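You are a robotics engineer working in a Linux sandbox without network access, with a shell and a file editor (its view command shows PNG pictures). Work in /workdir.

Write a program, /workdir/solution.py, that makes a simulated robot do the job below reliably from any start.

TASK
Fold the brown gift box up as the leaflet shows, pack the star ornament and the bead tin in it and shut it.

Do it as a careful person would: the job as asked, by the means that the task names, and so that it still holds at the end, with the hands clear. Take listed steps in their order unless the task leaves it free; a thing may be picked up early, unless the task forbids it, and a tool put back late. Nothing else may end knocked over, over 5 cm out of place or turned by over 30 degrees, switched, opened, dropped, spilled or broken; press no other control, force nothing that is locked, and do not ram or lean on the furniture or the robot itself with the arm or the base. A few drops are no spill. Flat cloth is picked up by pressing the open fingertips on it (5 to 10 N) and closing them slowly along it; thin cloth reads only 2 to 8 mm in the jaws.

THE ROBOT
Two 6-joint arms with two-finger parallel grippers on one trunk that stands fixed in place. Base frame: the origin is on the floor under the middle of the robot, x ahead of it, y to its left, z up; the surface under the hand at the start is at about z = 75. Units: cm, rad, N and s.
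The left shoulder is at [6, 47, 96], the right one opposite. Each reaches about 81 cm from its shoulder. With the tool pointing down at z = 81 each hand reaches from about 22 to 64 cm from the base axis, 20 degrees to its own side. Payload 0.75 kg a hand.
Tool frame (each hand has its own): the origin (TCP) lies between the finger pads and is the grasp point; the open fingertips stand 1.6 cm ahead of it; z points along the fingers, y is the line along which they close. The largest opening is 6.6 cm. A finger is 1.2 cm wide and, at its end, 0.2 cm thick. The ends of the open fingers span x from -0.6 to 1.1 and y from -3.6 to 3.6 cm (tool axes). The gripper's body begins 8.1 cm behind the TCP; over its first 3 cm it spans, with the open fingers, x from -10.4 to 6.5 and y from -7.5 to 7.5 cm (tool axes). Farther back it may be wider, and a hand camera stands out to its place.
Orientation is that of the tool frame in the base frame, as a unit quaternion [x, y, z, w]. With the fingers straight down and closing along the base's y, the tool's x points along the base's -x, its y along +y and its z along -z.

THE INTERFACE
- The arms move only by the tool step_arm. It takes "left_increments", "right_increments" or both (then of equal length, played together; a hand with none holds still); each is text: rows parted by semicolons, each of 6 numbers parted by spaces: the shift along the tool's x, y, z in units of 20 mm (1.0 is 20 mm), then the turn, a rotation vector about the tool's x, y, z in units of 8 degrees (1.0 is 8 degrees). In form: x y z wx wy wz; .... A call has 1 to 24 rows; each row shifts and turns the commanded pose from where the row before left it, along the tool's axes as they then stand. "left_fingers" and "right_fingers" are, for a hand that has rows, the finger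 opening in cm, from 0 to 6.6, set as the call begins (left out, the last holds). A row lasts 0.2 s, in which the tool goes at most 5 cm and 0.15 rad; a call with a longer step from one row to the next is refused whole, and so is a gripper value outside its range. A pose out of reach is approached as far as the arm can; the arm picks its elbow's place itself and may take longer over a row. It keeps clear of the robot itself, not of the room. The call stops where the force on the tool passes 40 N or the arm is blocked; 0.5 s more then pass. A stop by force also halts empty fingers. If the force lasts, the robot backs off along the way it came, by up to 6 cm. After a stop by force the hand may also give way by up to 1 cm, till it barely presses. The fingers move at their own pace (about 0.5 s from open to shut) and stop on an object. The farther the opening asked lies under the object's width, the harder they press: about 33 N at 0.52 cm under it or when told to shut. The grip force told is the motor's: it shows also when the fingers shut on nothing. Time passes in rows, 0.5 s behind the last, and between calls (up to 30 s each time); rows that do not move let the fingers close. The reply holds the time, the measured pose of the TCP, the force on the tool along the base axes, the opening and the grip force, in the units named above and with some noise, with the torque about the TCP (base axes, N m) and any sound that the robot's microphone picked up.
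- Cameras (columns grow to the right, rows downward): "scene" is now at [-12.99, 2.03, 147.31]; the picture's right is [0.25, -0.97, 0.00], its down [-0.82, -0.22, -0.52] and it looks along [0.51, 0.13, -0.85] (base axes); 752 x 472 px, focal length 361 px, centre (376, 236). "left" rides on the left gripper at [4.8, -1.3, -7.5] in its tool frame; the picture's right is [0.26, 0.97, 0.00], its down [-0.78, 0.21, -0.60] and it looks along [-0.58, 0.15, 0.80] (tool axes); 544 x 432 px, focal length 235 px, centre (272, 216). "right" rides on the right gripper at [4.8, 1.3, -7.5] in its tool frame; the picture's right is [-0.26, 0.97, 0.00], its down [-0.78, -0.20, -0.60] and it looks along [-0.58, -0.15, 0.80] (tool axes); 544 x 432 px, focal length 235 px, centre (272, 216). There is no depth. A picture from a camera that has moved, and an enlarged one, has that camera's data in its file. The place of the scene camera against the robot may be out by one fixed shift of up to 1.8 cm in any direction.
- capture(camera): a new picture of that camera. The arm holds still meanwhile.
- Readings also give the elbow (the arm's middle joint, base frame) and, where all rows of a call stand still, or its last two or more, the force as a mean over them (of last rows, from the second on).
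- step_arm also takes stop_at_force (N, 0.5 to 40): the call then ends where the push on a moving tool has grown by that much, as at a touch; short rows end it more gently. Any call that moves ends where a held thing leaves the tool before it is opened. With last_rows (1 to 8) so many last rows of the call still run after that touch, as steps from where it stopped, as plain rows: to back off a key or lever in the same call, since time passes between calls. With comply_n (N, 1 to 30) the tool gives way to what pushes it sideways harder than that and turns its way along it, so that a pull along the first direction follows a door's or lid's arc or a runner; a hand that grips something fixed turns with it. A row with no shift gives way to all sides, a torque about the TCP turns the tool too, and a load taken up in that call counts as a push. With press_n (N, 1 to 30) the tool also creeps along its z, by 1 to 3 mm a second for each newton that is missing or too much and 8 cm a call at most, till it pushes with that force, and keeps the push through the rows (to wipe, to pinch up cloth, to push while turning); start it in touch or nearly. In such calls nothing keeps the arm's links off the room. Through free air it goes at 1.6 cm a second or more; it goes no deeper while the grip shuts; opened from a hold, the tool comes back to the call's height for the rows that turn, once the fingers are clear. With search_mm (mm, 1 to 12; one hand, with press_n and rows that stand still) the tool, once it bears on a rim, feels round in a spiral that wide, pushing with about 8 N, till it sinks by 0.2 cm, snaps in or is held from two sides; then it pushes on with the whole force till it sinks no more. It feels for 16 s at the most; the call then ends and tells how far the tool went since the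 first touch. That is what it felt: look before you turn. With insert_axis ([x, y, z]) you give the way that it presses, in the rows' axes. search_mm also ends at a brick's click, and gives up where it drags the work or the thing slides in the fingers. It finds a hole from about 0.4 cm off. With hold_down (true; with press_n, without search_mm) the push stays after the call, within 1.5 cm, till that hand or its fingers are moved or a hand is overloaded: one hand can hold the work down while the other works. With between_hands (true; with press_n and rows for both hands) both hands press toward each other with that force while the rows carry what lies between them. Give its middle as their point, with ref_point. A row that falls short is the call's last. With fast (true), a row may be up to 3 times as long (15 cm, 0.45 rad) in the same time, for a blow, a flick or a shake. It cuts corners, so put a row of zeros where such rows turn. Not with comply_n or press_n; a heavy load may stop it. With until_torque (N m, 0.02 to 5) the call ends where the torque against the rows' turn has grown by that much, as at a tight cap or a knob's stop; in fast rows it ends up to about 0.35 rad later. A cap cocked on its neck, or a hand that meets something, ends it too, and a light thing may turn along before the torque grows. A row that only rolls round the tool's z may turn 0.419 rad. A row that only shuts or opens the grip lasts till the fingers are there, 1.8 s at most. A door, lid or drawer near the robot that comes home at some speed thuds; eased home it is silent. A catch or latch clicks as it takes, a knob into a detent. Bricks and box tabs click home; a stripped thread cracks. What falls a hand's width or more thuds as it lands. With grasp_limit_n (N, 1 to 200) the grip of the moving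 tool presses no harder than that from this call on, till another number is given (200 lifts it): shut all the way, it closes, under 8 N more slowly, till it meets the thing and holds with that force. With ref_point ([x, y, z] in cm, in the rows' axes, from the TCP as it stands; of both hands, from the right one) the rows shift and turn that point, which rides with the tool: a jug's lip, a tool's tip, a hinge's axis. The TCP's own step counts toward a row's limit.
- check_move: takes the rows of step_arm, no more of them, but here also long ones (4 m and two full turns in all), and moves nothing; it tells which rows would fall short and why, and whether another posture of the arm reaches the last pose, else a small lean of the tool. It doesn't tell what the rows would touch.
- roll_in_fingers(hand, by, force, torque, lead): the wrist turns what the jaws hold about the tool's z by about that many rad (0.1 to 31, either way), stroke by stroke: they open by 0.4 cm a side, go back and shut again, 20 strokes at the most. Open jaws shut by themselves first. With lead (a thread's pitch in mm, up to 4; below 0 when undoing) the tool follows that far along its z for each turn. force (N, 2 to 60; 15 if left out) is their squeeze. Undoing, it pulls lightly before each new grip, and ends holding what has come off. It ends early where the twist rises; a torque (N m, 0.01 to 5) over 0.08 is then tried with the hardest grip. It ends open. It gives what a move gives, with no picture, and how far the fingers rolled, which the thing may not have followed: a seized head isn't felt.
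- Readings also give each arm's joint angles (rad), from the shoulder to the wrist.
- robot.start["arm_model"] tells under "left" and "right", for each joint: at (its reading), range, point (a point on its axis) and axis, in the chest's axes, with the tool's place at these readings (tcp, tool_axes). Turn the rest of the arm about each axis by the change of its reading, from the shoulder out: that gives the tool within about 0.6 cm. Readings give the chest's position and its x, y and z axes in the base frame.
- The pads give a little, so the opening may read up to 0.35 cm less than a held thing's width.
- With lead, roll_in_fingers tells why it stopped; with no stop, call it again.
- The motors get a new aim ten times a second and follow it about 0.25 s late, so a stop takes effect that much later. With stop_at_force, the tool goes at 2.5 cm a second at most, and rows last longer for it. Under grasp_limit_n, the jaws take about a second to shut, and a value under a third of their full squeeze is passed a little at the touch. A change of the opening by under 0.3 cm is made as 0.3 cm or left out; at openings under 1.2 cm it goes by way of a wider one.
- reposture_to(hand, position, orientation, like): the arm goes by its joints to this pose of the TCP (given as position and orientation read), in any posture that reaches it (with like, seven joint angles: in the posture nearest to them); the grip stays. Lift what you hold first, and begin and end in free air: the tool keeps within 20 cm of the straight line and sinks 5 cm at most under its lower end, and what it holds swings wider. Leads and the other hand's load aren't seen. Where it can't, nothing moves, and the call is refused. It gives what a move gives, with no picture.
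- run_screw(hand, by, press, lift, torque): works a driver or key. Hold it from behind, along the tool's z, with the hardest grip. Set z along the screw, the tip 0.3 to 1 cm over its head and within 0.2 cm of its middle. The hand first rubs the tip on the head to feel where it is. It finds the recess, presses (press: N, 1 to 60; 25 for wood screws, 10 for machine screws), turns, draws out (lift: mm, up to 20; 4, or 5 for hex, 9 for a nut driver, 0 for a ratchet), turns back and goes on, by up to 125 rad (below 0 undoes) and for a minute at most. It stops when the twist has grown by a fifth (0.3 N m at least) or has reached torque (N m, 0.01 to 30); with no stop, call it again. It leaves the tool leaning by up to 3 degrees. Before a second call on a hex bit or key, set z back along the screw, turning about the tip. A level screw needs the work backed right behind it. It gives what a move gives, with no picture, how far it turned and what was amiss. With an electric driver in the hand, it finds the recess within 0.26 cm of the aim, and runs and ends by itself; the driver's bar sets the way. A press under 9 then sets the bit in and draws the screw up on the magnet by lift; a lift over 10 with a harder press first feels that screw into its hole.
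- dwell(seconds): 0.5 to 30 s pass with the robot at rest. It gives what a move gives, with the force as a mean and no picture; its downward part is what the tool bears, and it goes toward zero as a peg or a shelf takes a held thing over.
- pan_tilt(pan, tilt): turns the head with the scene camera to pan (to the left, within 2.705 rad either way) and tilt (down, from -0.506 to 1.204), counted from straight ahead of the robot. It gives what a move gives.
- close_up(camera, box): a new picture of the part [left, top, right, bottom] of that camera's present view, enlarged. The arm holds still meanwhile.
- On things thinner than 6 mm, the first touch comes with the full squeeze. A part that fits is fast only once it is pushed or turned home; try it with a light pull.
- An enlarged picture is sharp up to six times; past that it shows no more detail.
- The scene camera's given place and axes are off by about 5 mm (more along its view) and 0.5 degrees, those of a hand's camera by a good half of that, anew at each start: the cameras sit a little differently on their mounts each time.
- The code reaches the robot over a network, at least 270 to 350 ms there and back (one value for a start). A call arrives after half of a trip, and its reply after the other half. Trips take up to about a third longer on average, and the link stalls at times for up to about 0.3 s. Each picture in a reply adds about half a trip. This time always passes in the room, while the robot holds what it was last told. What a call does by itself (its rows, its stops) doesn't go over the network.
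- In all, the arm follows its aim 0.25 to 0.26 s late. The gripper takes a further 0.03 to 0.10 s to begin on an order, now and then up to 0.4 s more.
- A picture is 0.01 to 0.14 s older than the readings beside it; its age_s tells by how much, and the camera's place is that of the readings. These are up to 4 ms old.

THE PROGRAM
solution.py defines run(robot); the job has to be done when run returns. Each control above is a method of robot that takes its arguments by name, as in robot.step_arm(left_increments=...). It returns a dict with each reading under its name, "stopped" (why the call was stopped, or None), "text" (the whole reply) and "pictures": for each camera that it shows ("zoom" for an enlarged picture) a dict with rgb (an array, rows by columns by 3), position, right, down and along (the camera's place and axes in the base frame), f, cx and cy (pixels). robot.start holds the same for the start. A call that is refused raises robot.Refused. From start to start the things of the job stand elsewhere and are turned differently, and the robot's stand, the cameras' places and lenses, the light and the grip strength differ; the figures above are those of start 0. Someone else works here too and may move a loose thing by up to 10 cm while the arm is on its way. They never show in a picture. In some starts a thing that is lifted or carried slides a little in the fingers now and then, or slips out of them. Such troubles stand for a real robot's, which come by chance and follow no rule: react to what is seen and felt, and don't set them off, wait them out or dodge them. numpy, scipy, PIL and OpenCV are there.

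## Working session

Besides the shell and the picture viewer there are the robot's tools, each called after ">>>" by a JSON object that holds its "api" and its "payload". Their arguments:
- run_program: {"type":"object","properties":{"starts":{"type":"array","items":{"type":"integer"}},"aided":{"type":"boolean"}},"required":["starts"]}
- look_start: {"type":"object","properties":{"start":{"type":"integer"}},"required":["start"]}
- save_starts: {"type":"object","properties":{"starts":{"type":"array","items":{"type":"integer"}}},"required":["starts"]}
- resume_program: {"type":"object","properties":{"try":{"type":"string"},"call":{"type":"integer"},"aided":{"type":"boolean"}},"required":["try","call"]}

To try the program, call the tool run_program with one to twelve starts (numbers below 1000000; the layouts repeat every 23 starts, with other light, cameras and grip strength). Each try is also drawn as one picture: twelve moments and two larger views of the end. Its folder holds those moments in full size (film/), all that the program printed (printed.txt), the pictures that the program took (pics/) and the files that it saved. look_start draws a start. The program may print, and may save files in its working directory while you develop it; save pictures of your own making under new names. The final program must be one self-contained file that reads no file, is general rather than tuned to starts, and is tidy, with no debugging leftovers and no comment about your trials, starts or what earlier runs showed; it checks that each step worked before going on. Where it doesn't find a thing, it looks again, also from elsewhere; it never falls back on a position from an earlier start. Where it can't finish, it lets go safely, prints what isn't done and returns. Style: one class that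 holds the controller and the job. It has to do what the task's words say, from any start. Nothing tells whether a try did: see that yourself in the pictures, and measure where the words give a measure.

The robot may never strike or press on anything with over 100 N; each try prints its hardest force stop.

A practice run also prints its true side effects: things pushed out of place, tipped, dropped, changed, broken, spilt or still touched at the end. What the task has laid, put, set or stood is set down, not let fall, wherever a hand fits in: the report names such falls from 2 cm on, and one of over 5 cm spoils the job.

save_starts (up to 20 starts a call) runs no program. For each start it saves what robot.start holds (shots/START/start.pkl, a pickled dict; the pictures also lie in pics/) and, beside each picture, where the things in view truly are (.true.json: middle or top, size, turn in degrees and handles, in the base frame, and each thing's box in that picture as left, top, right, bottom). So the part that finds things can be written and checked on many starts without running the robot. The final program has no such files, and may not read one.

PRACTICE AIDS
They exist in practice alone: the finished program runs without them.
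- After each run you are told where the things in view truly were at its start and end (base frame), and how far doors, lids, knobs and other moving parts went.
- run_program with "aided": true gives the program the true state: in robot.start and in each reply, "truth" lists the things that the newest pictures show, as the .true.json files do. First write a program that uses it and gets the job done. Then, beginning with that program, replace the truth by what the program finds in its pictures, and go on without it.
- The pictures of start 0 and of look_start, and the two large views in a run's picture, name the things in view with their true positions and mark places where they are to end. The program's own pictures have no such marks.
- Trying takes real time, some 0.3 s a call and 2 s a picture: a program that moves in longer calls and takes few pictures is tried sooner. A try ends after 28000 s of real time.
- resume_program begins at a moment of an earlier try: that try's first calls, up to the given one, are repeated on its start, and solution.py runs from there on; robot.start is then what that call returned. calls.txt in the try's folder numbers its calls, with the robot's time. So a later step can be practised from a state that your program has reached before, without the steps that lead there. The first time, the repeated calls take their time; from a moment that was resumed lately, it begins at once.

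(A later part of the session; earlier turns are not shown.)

```bash
cd /workdir; wc -l src/*.py final.py; cat exp.py; cat solution.py; cat devrun.py
```

```text
   298 src/a_geometry.py
   106 src/b2_pictures.py
   364 src/b_stages.py
   279 src/c_control.py
   310 src/d_vision.py
   139 src/e_planner.py
   560 src/f_job.py
  2056 final.py
  4112 total
import sys; sys.path.insert(0,'/workdir')
from devrun import *
def revive(robot,ck,fit=None):
    s=Dev(robot); s.REPAIR=False; s.LOUD=True; st=pickle.load(open(ck,'rb')); st.pop('goal'); st.pop('t0'); st.pop('reply')
    [st.pop(k,None) for k in list(st) if k.isupper()]; s.__dict__.update(st); s.reply={**robot.start}
    if fit:
        r=pickle.load(open(fit,'rb')); s.state,s.spread=r['after'],r['spread']
    for h in HANDS:
        s.forget_command(h); s.arms[h].command=s.compensate(h,s.arms[h].aim,np.zeros(3))
    return s
def ratio(s,v,panels=EVERY_PANEL):
    f=s.edges(v,s.shape(),panels,.12); n=(f.size*f.open).sum(); return '%.2f of %.0f'%((f.size*f.open*f.strength).sum()/max(1,n),n)
def look(s,h,tag):
    v=s.snap(h); T=parse([v.truth]); s.npeek=getattr(s,'npeek',0)+1; cv2.imwrite('p%03d.png'%s.npeek,v.raw['rgb'][...,::-1])
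    b=T.raw.get('brown gift box'); s.say('look',s.npeek,tag,b and (b['centre'],b['tilt']),' '.join('%s=%.0f'%(SHORT[n],a) for n,a in T.angles.items() if abs(a)>2),'|',s.hands()); return v
import sys; sys.path.insert(0,'/workdir')
from exp import *
def run(robot):
    s=revive(robot,'/workdir/runs/083_start111/ck30.pkl','/workdir/runs/083_start111/fit006.pkl')
    h='left'; s.arms[h].flip=180; s.engaged=[h]; way=Record(hand=h,along=6,lean=7.5,flip=180); name='right side'
    v=look(s,h,'start'); print(ratio(s,v)); v=s.snap('scene'); print(ratio(s,v))
    def pivot(height,roll,opening,across=-.5): return astride(name,way,across,height,roll,-opening/2)
    s.go(h,pivot(.5,0,6.6),pace=1); look(s,h,'down')
    s.go(h,pivot(.4,0,1.2),jaws=1.2,pace=1); look(s,h,'narrow')
    for roll in (-10,-20,-30):
        p=astride(name,way,.7,.3,roll,.6); s.go(h,(p,down(12)),pace=1); look(s,h,'lever %d'%roll)
    s.go(h,above(p,2),pace=1); look(s,h,'up')
    s.go(h,above(p,4),pace=1); look(s,h,'up')
"""Development wrapper: logs, checkpoints, and (aided) repairs the estimate from the truth."""
import sys,os,pickle,time,copy,traceback; sys.path.insert(0,'/workdir')
from final import *
np.set_printoptions(precision=1,suppress=True,linewidth=220)
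TN={'front':'front wall','top':'wall top','inner':'inner wall','back':'back wall','flap':'lid flap','right wing':'right lid wing','left wing':'left lid wing'}
SHORT=dict(zip(NAMES,'base front top inner back lid flap Rs Rf Rb Rw Ls Lf Lb Lw'.split()))
def parse(truths):
    T={}
    for t in truths:
        for k in t or (): T[k['name']]=k
    ang={n:T['brown gift box '+TN.get(n,n)]['now'] for n in NAMES[1:] if 'brown gift box '+TN.get(n,n) in T}
    b=T.get('brown gift box'); place=None
    if b: place=np.array([*b['centre'][:2],b['yaw']%360-180])
    return Record(angles=ang,place=place,tilt=b and b.get('tilt'),things={n:T[n] for n in THINGS if n in T},raw=T)
class Dev(GiftBoxJob):
    REPAIR=True; STOP=None; DETAIL=(); LOUD=False
    def __init__(s,robot):
        super().__init__(robot); s.calls=0; s.nfit=0; s.t0=time.time(); s.known={}; s.step=''; s.last_truth=robot.start.get('truth')
    def say(s,*a,quiet=False):
        for f in [open('log.txt','a')]+[sys.stdout]*(not quiet and s.LOUD): print('[%d %.0fs]'%(s.calls,s.reply['time_s']),*a,flush=True,file=f)
    def hands(s): return ' '.join('%s op %.2f/%.0f r%.1f tip %s miss %s F %s'%(h[0],s.opening(h),s.reply[h+'_grasp_force'],np.degrees(np.arcsin(s.tip(h,True)[2,1])),np.array2string(s.tip(h,True)[:3,3],precision=2),(s.tip(h,True)-s.tip(h))[:3,3],np.round(s.box()[:3,:3].T@s.reply[h+'_ft_force']).astype(int)) for h in s.engaged)
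    def attempt(s,aim,action,*a):
        def f():
            try: action(*a)
            except RuntimeError as e: s.say('TROUBLE',aim,e,'@',[l.name for l in traceback.extract_tb(e.__traceback__)][2:],quiet=True); raise
        return super().attempt(aim,f)
    def call(s,control,**a):
        s.calls+=1; r=super().call(control,**a)
        if r.get('pictures'): s.last_pic=next(iter(r['pictures'].values())); s.last_truth=r.get('truth')
        extra=[l for l in r['text'].split('\n') if l and not l.startswith(('time_s','left_','right_','chest','head pan','left joints','right joints','stops so far'))]
        if extra and control in('step_arm','dwell'): s.say('TEXT',' | '.join(extra)[:110])
        return r
    def snap(s,camera,around=None):
        v=super().snap(camera,around); v.raw=s.last_pic; v.truth=s.last_truth; return v
    def allowed(s,*a):
        s.calls+=1; ok=super().allowed(*a)
        if not ok: s.say('route refused')
        return ok
    def pause(s,seconds):
        super().pause(seconds); s.peek('held')
    def peek(s,tag,force=False):
        if not(force or any(d in s.step for d in s.DETAIL)): return
        h=s.engaged[-1] if s.engaged else 'left'; v=s.snap(h); T=parse([v.truth]); s.npeek=getattr(s,'npeek',0)+1
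        cv2.imwrite('p%03d.png'%s.npeek,v.raw['rgb'][...,::-1])
        s.say('peek',s.npeek,tag,T.place,T.tilt,' '.join('%s=%.0f'%(SHORT[n],a) for n,a in T.angles.items() if abs(a-s.known.get(n,0))>1.5),'|',s.hands(),quiet=True)
        s.known.update({n:a for n,a in T.angles.items() if abs(a-s.known.get(n,0))>1.5})
    def send(s,*a,**o):
        super().send(*a,**o)
        if s.engaged and not s.free:
            if any(d+'!' in s.DETAIL for d in s.step.split()): s.peek('go',True)
            else: s.say('  move',s.hands(),quiet=True)
    free=False
    def play(s,rows,jaws,free=False,**o):
        s.free=free
        try: super().play(rows,jaws,free,**o)
        finally: s.free=False
    def settle(s,*a,**k):
        d,s.DETAIL=s.DETAIL,()
        try: super().settle(*a,**k)
        finally: s.DETAIL=d
    def refit(s,views,searching=False):
        released=searching
        s.nfit+=1; T=parse([v.truth for v in sorted(views,key=lambda v:v.camera)])
        rec=dict(state=s.state.copy(),spread=s.spread.copy(),unsure=dict(s.unsure),mat=s.mat,clutter=s.clutter,mount={h:s.arms[h].mount for h in HANDS},engaged=list(s.engaged),
                 views=[dict(camera=v.camera,joints=getattr(v,'joints',None),truth=v.truth,pic={k:(cv2.imencode('.png',x)[1] if k=='rgb' else x) for k,x in v.raw.items()}) for v in views],step=s.step,known=dict(s.known),released=released)
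        t=time.time(); super().refit(views,released); t=time.time()-t; note=''
        if T.place is not None or T.angles:
            s.known.update(T.angles); err={n:s.angle(n)-x for n,x in T.angles.items()}; perr=s.state[PLACE]-T.place if T.place is not None else np.zeros(3)
            bad={n:e for n,e in err.items() if abs(e)>2.5 and n!='top' and not(n=='inner' and abs(e+err.get('top',0))<3)}
            note='true %s perr %s %s | '%(T.place,perr,'TILT%s'%T.tilt if T.tilt else '')+' '.join('%s=%.0f(%+.0f)'%(SHORT[n],T.angles[n],err[n]) for n in T.angles if n in rec['unsure'] or n in bad)
            if s.REPAIR and released and (max(map(abs,bad.values()),default=0)>5 or np.abs(perr/(.7,.7,2)).max()>1):
                note+=' REPAIRED'; s.state,s.spread=rec['state'].copy(),rec['spread'].copy()
                if T.place is not None: s.state[PLACE]=T.place
                s.state[ANGLES]=[s.known.get(n,s.angle(n)) for n in NAMES[1:]]
                s.spread[:17]=0; s.spread[:,:17]=0; s.doubt(slice(0,17),[.05]*3+[.3]*14)
                s.spread=inverse(s.fit(views,np.ones(len(NAMES),bool),(.8,.5,.35,.25,.18,.14)))
        else: note='est %s '%s.state[PLACE]+' '.join('%s=%.0f'%(SHORT[n],s.angle(n)) for n in NAMES if n in rec['unsure'])
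        rec['after']=s.state.copy(); pickle.dump(rec,open('fit%03d.pkl'%s.nfit,'wb'))
        s.say('fit',s.nfit,''.join(v.camera[0] for v in views),'%.0fs'%t,note)
    def begin(s,key,extra=0.,**k):
        ways=super().begin(key,extra,**k); s.step=' '.join(key)
        s.say('BEGIN',s.step,s.state[PLACE],'cost %.1f'%s.choose(key,extra)[1],[' '.join('%s'%v if k=='hand' else '%g'%v for k,v in vars(w).items() if k!='index') for w in ways]); return ways
    def bear_on(s,way,*a):
        s.say('bear',' '.join('%s'%v for k,v in vars(way).items() if k!='index')); super().bear_on(way,*a)
    def pick_up(s,name,way):
        s.say('pick',' '.join('%s'%v for k,v in vars(way).items() if k!='index')); return super().pick_up(name,way)
    def haul(s,hand,*a):
        p=s.state[PLACE].copy(); super().haul(hand,*a); s.say('haul',hand,p,'->',s.state[PLACE])
    def find_thing(s,name,view,*a):
        f=super().find_thing(name,view,*a); T=parse([view.truth]).things.get(name); s.nthing=getattr(s,'nthing',0)+1
        cv2.imwrite('t%02d.png'%s.nthing,view.raw['rgb'][...,::-1])
        s.say('thing',s.nthing,name,view.camera,f and (f.place,f.height,round(float(f.score),2)),T and (T['centre'],T['yaw'],T['tilt'])); return f
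    def checkpoint(s):
        st={k:v for k,v in s.__dict__.items() if k not in('robot','stages','reply','last_pic','head','places')}
        st['head']=Record(camera='scene',pose=s.head.pose,focus=s.head.focus,centre=s.head.centre,size=s.head.size)
        st['reply']={k:v for k,v in s.reply.items() if k!='pictures'}; st['goal']=s.goal_index
        pickle.dump(st,open('ck%d.pkl'%s.calls,'wb'))
    def insist(s,goal,lack,step,tries):
        s.goal_index=[g[0] for g in s.goals()].index(goal)
        if s.goal_index<getattr(s,'first_goal',0): return True
        if s.STOP and s.STOP in goal: return False
        def logged():
            s.checkpoint(); s.say('GOAL',goal,'lack %.0f'%lack(),'real %.0f'%(time.time()-s.t0)); step()
        return super().insist(goal,lack,logged,min(tries,getattr(s,'TRIES',99)))
    def look_round(s):
        if not getattr(s,'resume',None): return super().look_round()
        st=pickle.load(open(s.resume,'rb')); s.first_goal=st.pop('goal'); st.pop('t0'); [st.pop(k,None) for k in list(st) if k.isupper() or k in('resume','first_goal')]; s.__dict__.update(st); s.unsure={}
        for a in s.arms.values(): a.__dict__.setdefault('holding',False)
        s.plan()
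def launch(robot,**o):
    d=Dev(robot); d.__dict__.update(o)
    try: d.run()
    except Exception: traceback.print_exc(file=sys.stdout)
    d.LOUD=True; d.say('END real %.0f'%(time.time()-d.t0))
```

```bash
cd /workdir; cat src/f_job.py
```

```text
    # ------------------------------------------------------------------------ what the steps have in common

    def locked(self):
        return self.clicks > 0 and self.angle('front') > 80

    def attempt(self, aim, action, *arguments):
        try:
            action(*arguments)
        except RuntimeError as trouble:
            print(f'Trying to {aim}: {trouble}.')
            return False
        return True

    def let_go(self):
        for hand in self.engaged[::-1]:
            self.attempt('let go', self.withdraw, hand)

    def clear_away(self):
        for hand in HANDS * 2:
            self.attempt('clear away', self.park, hand)

    def review(self):
        """Let go, the hand that came last first, and look at the box from where the hands are and from above."""
        self.let_go()
        views = [self.snap(hand) for hand in HANDS if not self.parked(hand)]
        self.clear_away()
        view, stayed = self.look_down()
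        for views in ([view] + views * stayed, [view]):
            self.refit(views, searching=True)
            if self.agreement(view, self.shape(), EVERY_PANEL, .48) > 0:
                return
            self.expect(self.shape())
        raise RuntimeError('the box does not look as it should')

    def insist(self, goal, lack, step, tries):
        """Do a step till the pictures show that nothing is lacking; each near miss earns a little leniency."""
        leniency = 0
        for _ in range(tries):
            before, self.chosen = lack(), None
            if before <= leniency:
                return True
            leniency = min(leniency + 1.5, LENIENCY) if before < 10 else 0
            smooth = self.attempt(goal, step)
            self.review()
            if self.chosen and not (smooth and lack() < before - 4):
                self.chosen[0].failures.append(self.chosen[1])
        return lack() <= LENIENCY

    def reach(self, way, tip, jaws, searching=False):
        """Bring a hand to where its work begins, and make sure that the box is still where it was."""
        self.withdraw(way.hand)
        self.arms[way.hand].flip = way.flip
        tool = self.tool_for(way.hand, tip)
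        centres, radii = (part[:-2 * len(FINGER)] for part in arm_balls(way.hand, tool, jaws))
        if clearance(centres, radii, self.obstacles + [TABLE]) < -.7:
            raise RuntimeError(f'there is no room for the {way.hand} hand')
        self.travel(way.hand, tool, jaws)
        views = [self.snap(way.hand)]
        if not self.engaged:
            view, stayed = self.look_down()
            if not stayed:
                raise RuntimeError('the box has moved')
            views.append(view)
        elif searching:
            views.append(self.snap('scene'))
        self.refit(views, searching)

    def take(self, way, grip, jaws=2.5, depth=2.1, thickness=(.1, .6)):
        """Clasp a panel; `grip` gives the tip frame by the estimate as it then stands."""
        self.reach(way, back_off(grip(), depth + 2.5), jaws)
        self.settle(way.hand, back_off(grip(), depth + .7))
        self.go(way.hand, grip(), pace=1.5)
        self.seize(way.hand, *thickness)

    def hold_front(self, way):
        """Each grip on the front wall works its tabs a little loose, so they are pressed home again from time to time."""
        if self.grips_left <= 0:
            (presser,), _ = self.choose(('press',))
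            self.press_top(presser)
            self.park(presser.hand)
        self.grips_left -= 1
        self.take(way, lambda: front_grip(way), depth=3.6, thickness=(.55, 1.3))

    def on_top(self, way):
        """A loaded finger drifts toward its shoulder, so it is set down on the farther part of the front wall's top."""
        return shift(y=-.18 * np.sign(apply(inverse(self.box()), [SHOULDER[way.hand]])[0, 1])) @ top_press(way)

    def press_top(self, way):
        spot = self.on_top(way)
        self.bear_on(way, spot, 32)
        self.pause(1.5)
        height = self.tip(way.hand, measured=True)[2, 3]
        self.go(way.hand, spot, above(spot, 1.5))
        if height < 4.7:
            self.stages['press', ].failures.append((self.state[PLACE].copy(), (way.index[0], 0)))
            raise RuntimeError('the finger has slipped off the front wall')
        self.grips_left = 4

    def bear_on(self, way, spot, force):
        self.reach(way, back_off(spot, 5), 0)
        self.settle(way.hand, above(spot, .8))
        self.go(way.hand, spot, (spot, down(force)), pace=1.2)

    def overbend(self, hand, name, grip, top, rest):
        """Card springs back, so take a crease well past its place, let it set there and ease it back."""
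        start = self.angle(name)
        top = next((angle for angle in range(top, top - 12, -2) if self.attainable(hand, self.tool_for(hand, grip(angle + 1)))), top)
        self.expect({name: rest})
        self.go(hand, *[grip(angle) for angle in np.linspace(start, top, 12)])
        self.pause(5)
        self.go(hand, *[grip(angle) for angle in np.linspace(top, rest + 2, 7)])

    # ------------------------------------------------------------------------ the steps

    def look_round(self):
        """Find the mat and the flat box, and learn from it how each arm's readings err."""
        for hand in HANDS:
            self.travel(hand, PARKED[hand], WIDE)
        self.locate()
        self.refit(self.look_down()[:1])
        self.survey()
        for hand in HANDS:
            view = self.overlook(hand, self.state[PLACE][:2])
            for spans in ((6, 6, 12), (1.5, 1.5, 4)):
                self.sight_box(view, spans)
            self.refit([view])
            self.park(hand)
        self.survey()
        self.plan()

    def overlook(self, hand, spot):
        """A picture of a spot on the table, taken by a hand from well above."""
        heading = np.degrees(np.arctan2(*(SHOULDER[hand][:2] - spot)[::-1]))
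        poses = (shift(*spot, MAT_HEIGHT) @ rz(heading) @ shift(back, 0, 19) @ ry(back - 10) @ rz(180) @ DOWN
                 for back in range(10, 40, 4))
        self.travel(hand, next((pose for pose in poses if self.solve(hand, pose)[1] > 3), PARKED[hand]), WIDE)
        return self.snap(hand)

    def pinch(self, name, angle, way):
        """Break a crease of the flat card: one finger bears on this side of it, the other prises the edge up.

        The card is thin, so each finger first feels how high it lands, which tells the roll that sets both down.
        """
        hand, rise, span = way.hand, LENGTHS[name] * sin(angle), LENGTHS[name] * cos(angle)
        jaws, press = span + 1.25, down(15 if angle > 6 else 20)

        def pivot(height, roll, opening=jaws):
            return astride(name, way, -.5, height, roll, -opening / 2)

        def touch(pose, finger):
            self.go(hand, pose, (pose, press), pace=.5, wait=1)
            return apply(self.tip(hand, True), [(0, finger, 0)])[0, 2] - TIP_HALF_WIDTH * abs(sin(way.lean))

        self.reach(way, pivot(rise + 3, 0), WIDE)
        self.settle(hand, pivot(rise + 1.3, -2), jaws=jaws)
        mat = touch(pivot(jaws * sin(7), -7), jaws / 2)
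        card = touch(pivot(mat + CARD, 2), -jaws / 2)
        sag = (self.tip(hand, True) - self.tip(hand))[2, 1]
        level = np.clip(np.degrees((mat - card) / jaws - sag), -6, 1) - .2 + min(angle, 10) / 4
        self.go(hand, (pivot(card, level), press))
        self.expect({name: .5 * angle + 20})
        squeeze = dict(jaws=span - .9, grasp_limit_n=7 if angle < 2.5 else 11)
        self.go(hand, *[(pivot(card, level, jaws - closed), press) for closed in np.linspace(0, .85, 5)], wait=1, **squeeze)
        caught, rolls = self.opening(hand), level + np.r_[np.linspace(.6, 3, 5), np.linspace(4.5, 24, 9), np.linspace(27.6, 43, 5)]
        if caught > span - .4:
            self.go(hand, *[(pivot(card + .004 * roll, roll, min(caught, span + .6)), press) for roll in rolls], **squeeze)
            self.pause(2.5)
        self.go(hand, above(self.tip(hand), 1.3), jaws=self.opening(hand), pace=.7)
        self.go(hand, above(self.tip(hand), .5), pivot(4.5, 0), jaws=WIDE, free=True)
        self.engaged.remove(hand)
        if caught <= span - .4:
            raise RuntimeError('the finger has missed the edge')

    def gather(self, name, way):
        """Shut the jaws round a side that is partly up, so that it rises between them."""
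        self.reach(way, astride(name, way, 2, 6), WIDE)
        hand, angle, length = way.hand, self.angle(name), LENGTHS[name]
        rise, span = length * sin(angle), length * cos(angle)
        foot = astride(name, way, -.4, .3, 0, -span / 2 - .55)
        self.settle(hand, above(foot, rise + .5), jaws=span + 1.1)
        self.go(hand, foot, (foot, down(6)), pace=.7)
        self.expect({name: 50})
        self.arms[hand].gripping = True
        self.go(hand, (astride(name, way, -.2, .3, 0, -span / 2), down(6)), jaws=0, grasp_limit_n=10, wait=3)
        self.go(hand, *[astride(name, way, (length - rise / sin(a) / 2) * cos(a), .25 + .9 * (length * sin(a) - rise))
                        for a in np.linspace(angle, 90, 9)], jaws=0, grasp_limit_n=20, pace=.5, wait=2)
        self.seize(hand)

    def fold_side(self, name):
        angle, bending = self.angle(name), self.stages['bend', name]
        if angle < 22:
            return self.pinch(name, angle, *self.begin(('pinch', name)))
        if angle < 62:
            way, = self.begin(('pinch', name), bending.table.min(0))
            self.survey()
            self.gather(name, way)
            out = self.tip(way.hand, measured=True)[2, 3] - CARD / 2
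            self.haul(way.hand, bending.table[(slice(None), *way.index)] + bending.later)
        else:
            (way,), out = self.begin(('bend', name)), 3.
            self.take(way, lambda: side_grip(name, way, self.angle(name)))
        self.expect({name: 80})
        self.go(way.hand, *[side_grip(name, way, angle, out) for angle in np.linspace(90, 130, 6)],
                (side_grip(name, way, SIDE_BEND, out), down(16)))
        self.pause(5)
        self.go(way.hand, *[side_grip(name, way, angle, out) for angle in np.linspace(130, 82, 7)])
        self.haul(way.hand, bending.later)

    def fold_ear(self, name):
        side = PANELS[name].parent
        if self.locked():
            way, holder = self.begin(('ear again', name))
            self.hold_front(holder)
        else:
            way, holder = self.begin(('ear' if self.angle('front') < 10 else 'ear meanwhile', name))
            self.bear_on(holder, finger_on(holder), 8)
        self.take(way, lambda: ear_grip(name, way, self.angle(name), self.angle(side)))
        upright = max(86, self.angle(side))
        self.overbend(way.hand, name, lambda angle: ear_grip(name, way, angle, upright), EAR_BEND, 86)

    def loosen_inner(self):
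        self.pinch('inner', self.angle(*ROLLED), *self.begin(('pinch', 'inner')))

    def curl_front(self):
        """Curl the inner wall over, then raise the front wall by it while the other hand keeps the base down."""
        raising = self.stages['raise', ]
        way, = self.begin(('curl',), raising.table.min(0))
        self.survey()
        self.take(way, lambda: inner_grip(way, [self.angle(name) for name in ROLLED]), 2.2, 1.9)
        self.expect(dict(top=15, inner=58))
        self.go(way.hand, *[inner_grip(way, angles) for angles in CURL[:3]], pace=1)
        self.haul(way.hand, raising.table[(slice(None), *way.index)] + raising.later, .1)
        self.go(way.hand, *[(inner_grip(way, angles), down(3)) for angles in CURL[3:]], pace=1)
        self.expect(dict(zip(ROLLED, CURL[-1])))
        _, holder = self.choose(('raise',), held=way)[0]
        self.bear_on(holder, finger_on(holder), 12)
        self.expect(dict(front=26, top=3, inner=52))
        self.go(way.hand, *[(inner_grip(way, angles), 5 * face(angles[0])) for angles in RAISE], pace=1)
        self.pause(3.5)
        self.go(way.hand, inner_grip(way, (24, 10, 46)), pace=1)
        self.withdraw(way.hand)

    def push_front(self):
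        """Push the front wall upright from below, so that its crease sets further."""
        way, holder = self.begin(('push',))
        self.bear_on(holder, finger_on(holder), 12)
        self.reach(way, above(front_push(way, max(self.angle('front') - 8, 9), 8.9), 3), 0)
        start = self.angle('front')
        under = max(start - 8, 9)
        self.settle(way.hand, front_push(way, under, 7.9), front_push(way, under, 5.9))
        self.expect(dict(front=49))
        self.go(way.hand, front_push(way, under), *[(front_push(way, angle), force * face(angle)) for angle, force
                                                    in zip(np.linspace(start, 86, 8), (1, 4, 5, 5, 5, 5, 5, 5))], pace=1)
        self.pause(4)
        self.go(way.hand, (front_push(way, 70), 3 * face(70)), front_push(way, 55), front_push(way, 40), front_push(way, 40, 7.9))

    def stand_sides(self, way):
        """Hold both sides upright: the jaws bear on the back ears' sloping corners and squeeze them together."""
        self.reach(way, above(over_ears(way, self.shape()), 4), WIDE)
        corners, lean = over_ears(way, self.shape()), 92 - self.angle('left side', 'right side') / 2
        self.settle(way.hand, above(corners, .8))
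        self.go(way.hand, corners, (corners, down(14)), pace=.4, wait=1)
        drift = 0
        for sink in 4.6 * np.radians(np.linspace(0, lean, int(max(lean, 0) / 3) + 2)[1:]):
            drift += .7 * (self.tip(way.hand, measured=True) - corners)[1, 3]
            self.go(way.hand, (shift(0, -drift, -sink) @ corners, down(14)), jaws=WIDE - 2 * sink, wait=2, grasp_limit_n=7)
        self.expect({'left side': 90, 'right side': 90})

    def press_tabs(self, way, presser):
        """One hand bears on the wall's top while the other slides down it in a light grip, which draws the inner wall along."""
        spot, grip = above(self.on_top(presser), .2), self.tip(way.hand, measured=True)
        self.reach(presser, above(spot, 2.5), 0)
        self.settle(presser.hand, above(spot, .7))
        self.go(presser.hand, spot, (above(spot, -.4), down(15)), wait=1)
        self.arms[way.hand].holding = False
        self.go(way.hand, (grip, down(8)), jaws=self.opening(way.hand) - .12, wait=2)
        for force, depth in ((20, .4), (26, .8), (31, 1.1), (33, 1.4)):
            self.go_together({presser.hand: [(above(spot, -.4), down(force))] * 6, way.hand: [(above(grip, -depth), down(17))]}, pace=.15)
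            if self.clicks:
                self.go(way.hand, self.tip(way.hand, measured=True))
                self.grip(way.hand, 2.5)
                return self.go(presser.hand, (above(spot, -.4), down(31)), wait=6)
        raise RuntimeError('the tabs have not clicked')

    def roll_front(self):
        """Roll the inner wall over the ears, squeeze it against the front wall and press its tabs home."""
        way, clamp, presser = self.begin(('roll',))
        self.stand_sides(clamp)
        rest = np.array([self.angle(name) for name in ROLLED])
        path = [(*np.maximum(step[:3], np.minimum(rest, (60, 40, 85))), *step[3:]) for step in ROLL]
        self.reach(way, shift(0, 2.5, .5) @ rolling(way, *path[0]), path[0][4])
        self.settle(way.hand, shift(y=1.2) @ rolling(way, *path[0]))
        self.expect(dict(zip(ROLLED, ROLL[-1])))
        self.clicks = 0
        try:
            for step in path:
                *_, jaws, inward, downward = step
                self.go(way.hand, (rolling(way, *step), (0, -inward, -downward)), jaws=jaws, pace=1, swing=4, wait=3, grasp_limit_n=200)
            self.seize(way.hand, .55, 1.7)
            self.press_tabs(way, presser)
        finally:
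            self.expect(dict(zip(ROLLED, (90, 90, 90) if self.clicks else (55, 30, 75))))
            if self.clicks:
                del self.unsure['top'], self.unsure['inner']
            else:
                self.withdraw(clamp.hand)
                self.unroll(way, path[::-2] + path[:1])

    def unroll(self, way, path):
        """An inner wall that has not locked springs against the jaws, so ease it out the way that it went in."""
        self.arms[way.hand].gripping = self.arms[way.hand].holding = False
        for step in path:
            self.go(way.hand, shift(y=.3) @ rolling(way, *step), jaws=max(step[4] + 1, self.opening(way.hand)), pace=1)
        self.go(way.hand, shift(0, 2.5, .5) @ rolling(way, *path[-1]))

    def fold_front(self):
        """The hands work close to the back ears here, so these are looked at again each time."""
        ear = min(BACK_EARS, key=self.angle)
        try:
            if self.angle('front') < 16:
                self.curl_front()
            elif self.angle('front') < 42:
                self.push_front()
            elif self.angle(ear) < 77:
                self.fold_ear(ear)
            else:
                self.roll_front()
        finally:
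            self.expect({name: self.angle(name) for name in BACK_EARS})

    def fold_back(self):
        """One hand tips the box so that the other can take the flap, and by it raises the back wall and creases the lid."""
        way, holder = self.begin(('back',))
        hand, first = way.hand, lowering(*map(self.angle, COVER))
        self.hold_front(holder)
        grip = self.tip(holder.hand)
        self.arms[hand].flip = way.flip
        self.travel(hand, self.tool_for(hand, back_off(flap_grip(way, *first[0]), 7)), 6.4)
        self.expect(dict(back=41, lid=12, flap=0))
        try:
            self.go(holder.hand, *[tilted(tilt) @ grip for tilt in np.linspace(0, first[0][0], 6)], swing=4)
            self.settle(hand, back_off(flap_grip(way, *first[0]), 3.7))
            self.go(hand, flap_grip(way, *first[0]), pace=1.5)
            self.seize(hand)
            self.go_together({hand: [flap_grip(way, *angles) for angles in first],
                              holder.hand: [tilted(angles[0]) @ grip for angles in first]}, 9, 20)
        except RuntimeError:
            self.withdraw(hand)
            self.go(holder.hand, grip, swing=3)
            raise
        for path in (ERECT, CREASE_LID[:-1]):
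            self.go(hand, *[flap_grip(way, *angles) for angles in path], pace=2.5)
            self.pause(4)
        self.go(hand, flap_grip(way, *CREASE_LID[-1]), pace=2.5)

    def fold_wing(self, name):
        way, holder = self.begin(('wing', name), task=wing_task(name, self.shape()))
        self.hold_front(holder)
        self.take(way, lambda: wing_grip(name, way, self.shape(), self.angle(name)), 3, 1.6)
        self.expect(dict(flap=-10))
        self.overbend(way.hand, name, lambda angle: wing_grip(name, way, self.shape(), angle), WING_BEND, 90)

    def fold_flap(self):
        way, holder = self.begin(('flap',), task=flap_task(self.shape()))
        self.hold_front(holder)
        self.take(way, lambda: flap_grip(way, 0, *map(self.angle, COVER)), 3, 2.4)
        folding = flap_folding(self.shape())[1:]
        self.expect(dict(back=41, lid=13, flap=65))
        for path, pull, seconds in ((folding, 5, 4), (LIFT_LID, 3, 2.5)):
            self.go(way.hand, *[(flap_grip(way, *angles), pull * face(90 - sum(angles[1:3]))) for angles in path], pace=2)
            self.pause(seconds)
        self.go(way.hand, flap_grip(way, 0, 44, 12, 68), pace=2)

    def seek(self, name):
        """Look for a thing all over the mat: from the head, then in the box and round it with the hands."""
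        self.survey()
        middle, spans = (*self.mat.mean(0), 0), np.ptp(self.mat, axis=0) / 2 + 4
        found = self.find_thing(name, self.snap('scene', grid(*(self.mat.T + (-5, 5)), [MAT_HEIGHT])), middle, spans)
        for hand, aside in (('left', 0), ('left', 20), ('right', -20)):
            if found is None:
                found = self.find_thing(name, self.overlook(hand, self.state[PLACE][:2] + (0, aside)), middle, spans)
                self.park(hand)
        if found is None:
            raise RuntimeError('it is not to be seen')
        self.things[name] = found
        return lying(found.place, found.height)

    def spot(self, name):
        """Where a thing was last seen, in the box frame."""
        found = self.things.get(name)
        return apply(inverse(self.box()), [(*found.place[:2], 0)])[0, :2] if found else np.full(2, 99.)

    def unpacked(self, name):
        """What a thing lacks of being packed; one that has fallen into the box is worth two tries at setting it down."""
        return BARRED if np.abs(self.spot(name)).max() > 6 else 3 * (name not in self.set_down)

    def pack(self, name):
        thing, pose = THINGS[name], self.seek(name)
        if not self.unpacked(name):
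            return
        self.set_down.discard(name)
        effort = [self.strain(hand, self.state[None, PLACE], fetching(thing, inverse(self.box()) @ pose), self.bounds).min() for hand in HANDS]
        self.begin(('seat', name), np.array(effort)[:, None])
        other, seats = self.spot(*THINGS.keys() - {name}), np.vstack([thing.seat, grid((-3.5, 3.5), (-3.4, 3))])
        seat = seats[np.minimum(np.linalg.norm(seats - other, axis=1), 5.8).argmax()]
        fetch = fetching(thing, inverse(self.box()) @ pose, seat, self.shape())
        costs = np.vstack([self.strain(hand, self.state[None, PLACE], fetch, self.bounds) for hand in HANDS])
        way = way_of(fetch, *np.unravel_index(costs.argmin(), costs.shape))
        place = self.pick_up(name, way)
        self.go(way.hand, *ferry(thing, way, place, seat, self.shape()), pace=2.2)
        self.settle(way.hand, seated(thing, way, seat, 1.4))
        self.seize(way.hand, *thing.width, force=15)
        self.go(way.hand, seated(thing, way, seat), (seated(thing, way, seat), down(4)), pace=.6)
        self.grip(way.hand, self.opening(way.hand) + 1.1)
        self.arms[way.hand].gripping = self.arms[way.hand].holding = False
        self.set_down.add(name)
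        self.go(way.hand, above(self.tip(way.hand), 6), free=True)
        self.engaged.remove(way.hand)
        self.things[name] = self.find_thing(name, self.snap(way.hand), place_of(self.box() @ shift(*seat)), (4, 4))

    def pick_up(self, name, way):
        """Close in on a thing by the hand's own camera and lift it; gives the place that it had in the box frame."""
        thing, hand, found = THINGS[name], way.hand, self.things[name]

        def pose():
            return inverse(self.box()) @ lying(found.place, found.height)

        grip = thing_grip(thing, way)
        self.reach(way, back_off(pose() @ grip, 7), WIDE)
        for _ in range(2):
            before, found = found, self.find_thing(name, self.snap(hand), found.place, (11, 11))
            if found is None or np.linalg.norm((found.place - before.place)[:2]) > 2.5:
                raise RuntimeError('it has moved')
            self.settle(hand, above(pose() @ grip, 2.6))
        for height in (0, 1.5):
            self.go(hand, above(pose() @ grip, height), pace=1.2)
            self.seize(hand, *thing.width, force=15)
        return place_of(pose())

    def steady_front(self, way):
        """Press the front wall's tabs fully home once more, then bear on it from where the lid will not come."""
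        self.press_top(way)
        self.settle(way.hand, above(front_press(way), 1.5), above(front_press(way), .8))
        self.go(way.hand, front_press(way), (front_press(way), down(16)), pace=1.2)

    def tuck_flap(self, way, pusher, push):
        """One finger curls the flap in while the other draws the lid down after it.

        The pushing hand backs them and tells how far the box slides. A flap that lands on the wall is curled in further.
        """
        self.reach(way, tucking(way, 'flap', 56, self.angle('flap'), 2.3, gap=3), TUCK_JAWS, searching=True)
        lid, flap = self.angle('lid'), self.angle('flap')
        self.expect(dict(back=45, lid=24, flap=75))
        if not 45 < lid < 74:
            raise RuntimeError('the lid has not followed')
        self.settle(way.hand, tucking(way, 'flap', lid, flap, 2.3, gap=1))
        path = [(lid, angle, 2.3) for angle in np.linspace(flap, TUCK_BEND, 3)]
        path += [(angle, TUCK_BEND, (TUCK_JAWS * sin(angle + TUCK_SLOPE) - .19) / sin(TUCK_BEND))
                 for angle in (62, 68, 73, 77, 80) if angle > lid]
        squeeze = 0
        for lead in (.45, .85, 1.25):
            for step in path:
                aim, force = tucking(way, 'flap', *step), tuck_force(*step, flap) + down(2 * (step[0] > lid))
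                for _ in range(3 if step[1] == TUCK_BEND else 1):
                    self.go_together({way.hand: [(shift(y=-squeeze) @ aim, force)],
                                      pusher.hand: [(shift(y=squeeze / 3) @ push[0], push[1] - (0, .8 * force[1], 0))]}, pace=.5)
                    ahead, high = (self.tip(way.hand, True) - aim)[1:3, 3]
                    short = lead + ahead - (self.tip(pusher.hand, True) - push[0])[1, 3]
                    squeeze = np.clip(squeeze + .6 * short, 0, lead + .8)
                    if short < .25:
                        break
            if high < .25 + lead / 4:
                break
            path = path[-4:-3] + path[-4:]
        else:
            raise RuntimeError('the flap has caught on the front wall')
        self.go_together({way.hand: [(tucking(way, 'lid', 80, 0, 12.94, 60), down(2)), (tucking(way, 'lid', 81, 0, 12.94, 75), down(3))],
                          pusher.hand: [push]}, swing=3)
        self.press_lid(way)

    def press_lid(self, way):
        """One finger pushes the lid down till the other meets the front wall, so that it ends level."""
        self.unsure.update(back=45, lid=24, flap=75)
        self.expect(dict(back=90, lid=89, flap=90))
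        level = tucking(way, 'lid', 90, 0, 12.7, 90)
        self.go(way.hand, (tucking(way, 'lid', 82, 0, 12.8, 90), down(2)), (level, down(3)), (level, down(12)), pace=.5, swing=3, wait=6)

    def shut(self):
        """Push the back wall upright and the lid over till the wings have entered, then tuck the flap in."""
        if self.angle('back', 'lid') <= 165 and (self.angle('lid') > 30 or self.angle('flap') < 50):
            return self.fold_flap()
        way, presser, tucker = self.begin(('shut',))
        if self.angle('back', 'lid') > 165:
            self.reach(tucker, tucking(tucker, 'lid', 70, 0, 12.8, 90), TUCK_JAWS)
            self.settle(tucker.hand, tucking(tucker, 'lid', self.angle('back', 'lid') - 93, 0, 12.8, 90))
            return self.press_lid(tucker)
        self.steady_front(presser)

        def first():
            return self.angle('back'), self.angle('lid'), 11.5, max(17, self.angle('back', 'lid') - 32), 0

        self.reach(way, back_off(lid_push(way, *first(), gap=1.2), 2.5), SWING_JAWS)
        self.settle(way.hand, lid_push(way, *first(), gap=.8))
        path = [first()] + [step for step in SWING if step[0] + step[1] > self.angle('back', 'lid') + 8]
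        self.expect(dict(back=90, lid=55))
        steps = [(lid_push(way, *step), step[4] * face(-step[0] - step[1]) + down(step[4] / 4)) for step in path]
        try:
            for step in steps:
                self.go(way.hand, step, pace=.6)
                if (self.tip(way.hand, True) - step[0])[2, 3] > .8:
                    raise RuntimeError('the lid is stuck')
            push = steps[-1][0], steps[-1][1] - (0, 1.5, 0)
            self.go(way.hand, push)
            self.go(presser.hand, front_press(presser), shift(0, 3.7, 3) @ front_press(presser))
            self.engaged.remove(presser.hand)
            del self.unsure['back']
            self.tuck_flap(tucker, way, push)
        finally:
            self.withdraw(tucker.hand)
            back = [lid_push(way, *step, gap=.6) for step in path[::-1]]
            self.go(way.hand, *[tip for tip in back if tip[1, 3] < self.tip(way.hand)[1, 3]], pace=1.2)

    # ------------------------------------------------------------------------ the job

    def goals(self):
        """The job in the leaflet's order: each goal with what it lacks, the step toward it and the tries it may take."""
        def crease(name, way, least, step, tries=4):
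            return f'fold the {name} {way}', lambda: least - self.angle(name), partial(step, name), tries

        def thing(name):
            return f'pack the {name}', partial(self.unpacked, name), partial(self.pack, name), 8

        return [*(crease(f'{side} side', 'up', 77, self.fold_side, 12) for side in SIDES),
                *(crease(f'{side} back ear', 'in', 82, self.fold_ear) for side in SIDES),
                ('loosen the inner wall', lambda: 24 - self.angle(*ROLLED), self.loosen_inner, 9),
                *(crease(f'{side} front ear', 'in', 82, self.fold_ear) for side in SIDES),
                ('fold the front up and roll it in', lambda: BARRED * (not self.locked()), self.fold_front, 9),
                *(crease(f'{side} back ear', 'clear of the back', 84, self.fold_ear) for side in SIDES),
                ('fold the back up', lambda: 33 - self.angle('back'), self.fold_back, 4),
                *(crease(f'{side} wing', 'in', 88, self.fold_wing) for side in SIDES),
                ('fold the flap in', lambda: max(57 - self.angle('flap'), 45 - self.angle('back', 'lid')), self.fold_flap, 4),
                *map(thing, THINGS),
                ('shut the lid', lambda: 176 - self.angle('back', 'lid'), self.shut, 7)]

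    def run(self):
        goals = self.goals()
        try:
            self.look_round()
            while goals and self.insist(*goals[0]):
                del goals[0]
        except Exception as trouble:
            print(f'Stopped: {trouble}.')
        self.let_go()
        self.clear_away()
        print('Not done: ' + '; '.join(goal[0] for goal in goals) if goals else 'The box is folded, packed and shut.')


def run(robot):
    GiftBoxJob(robot).run()
```

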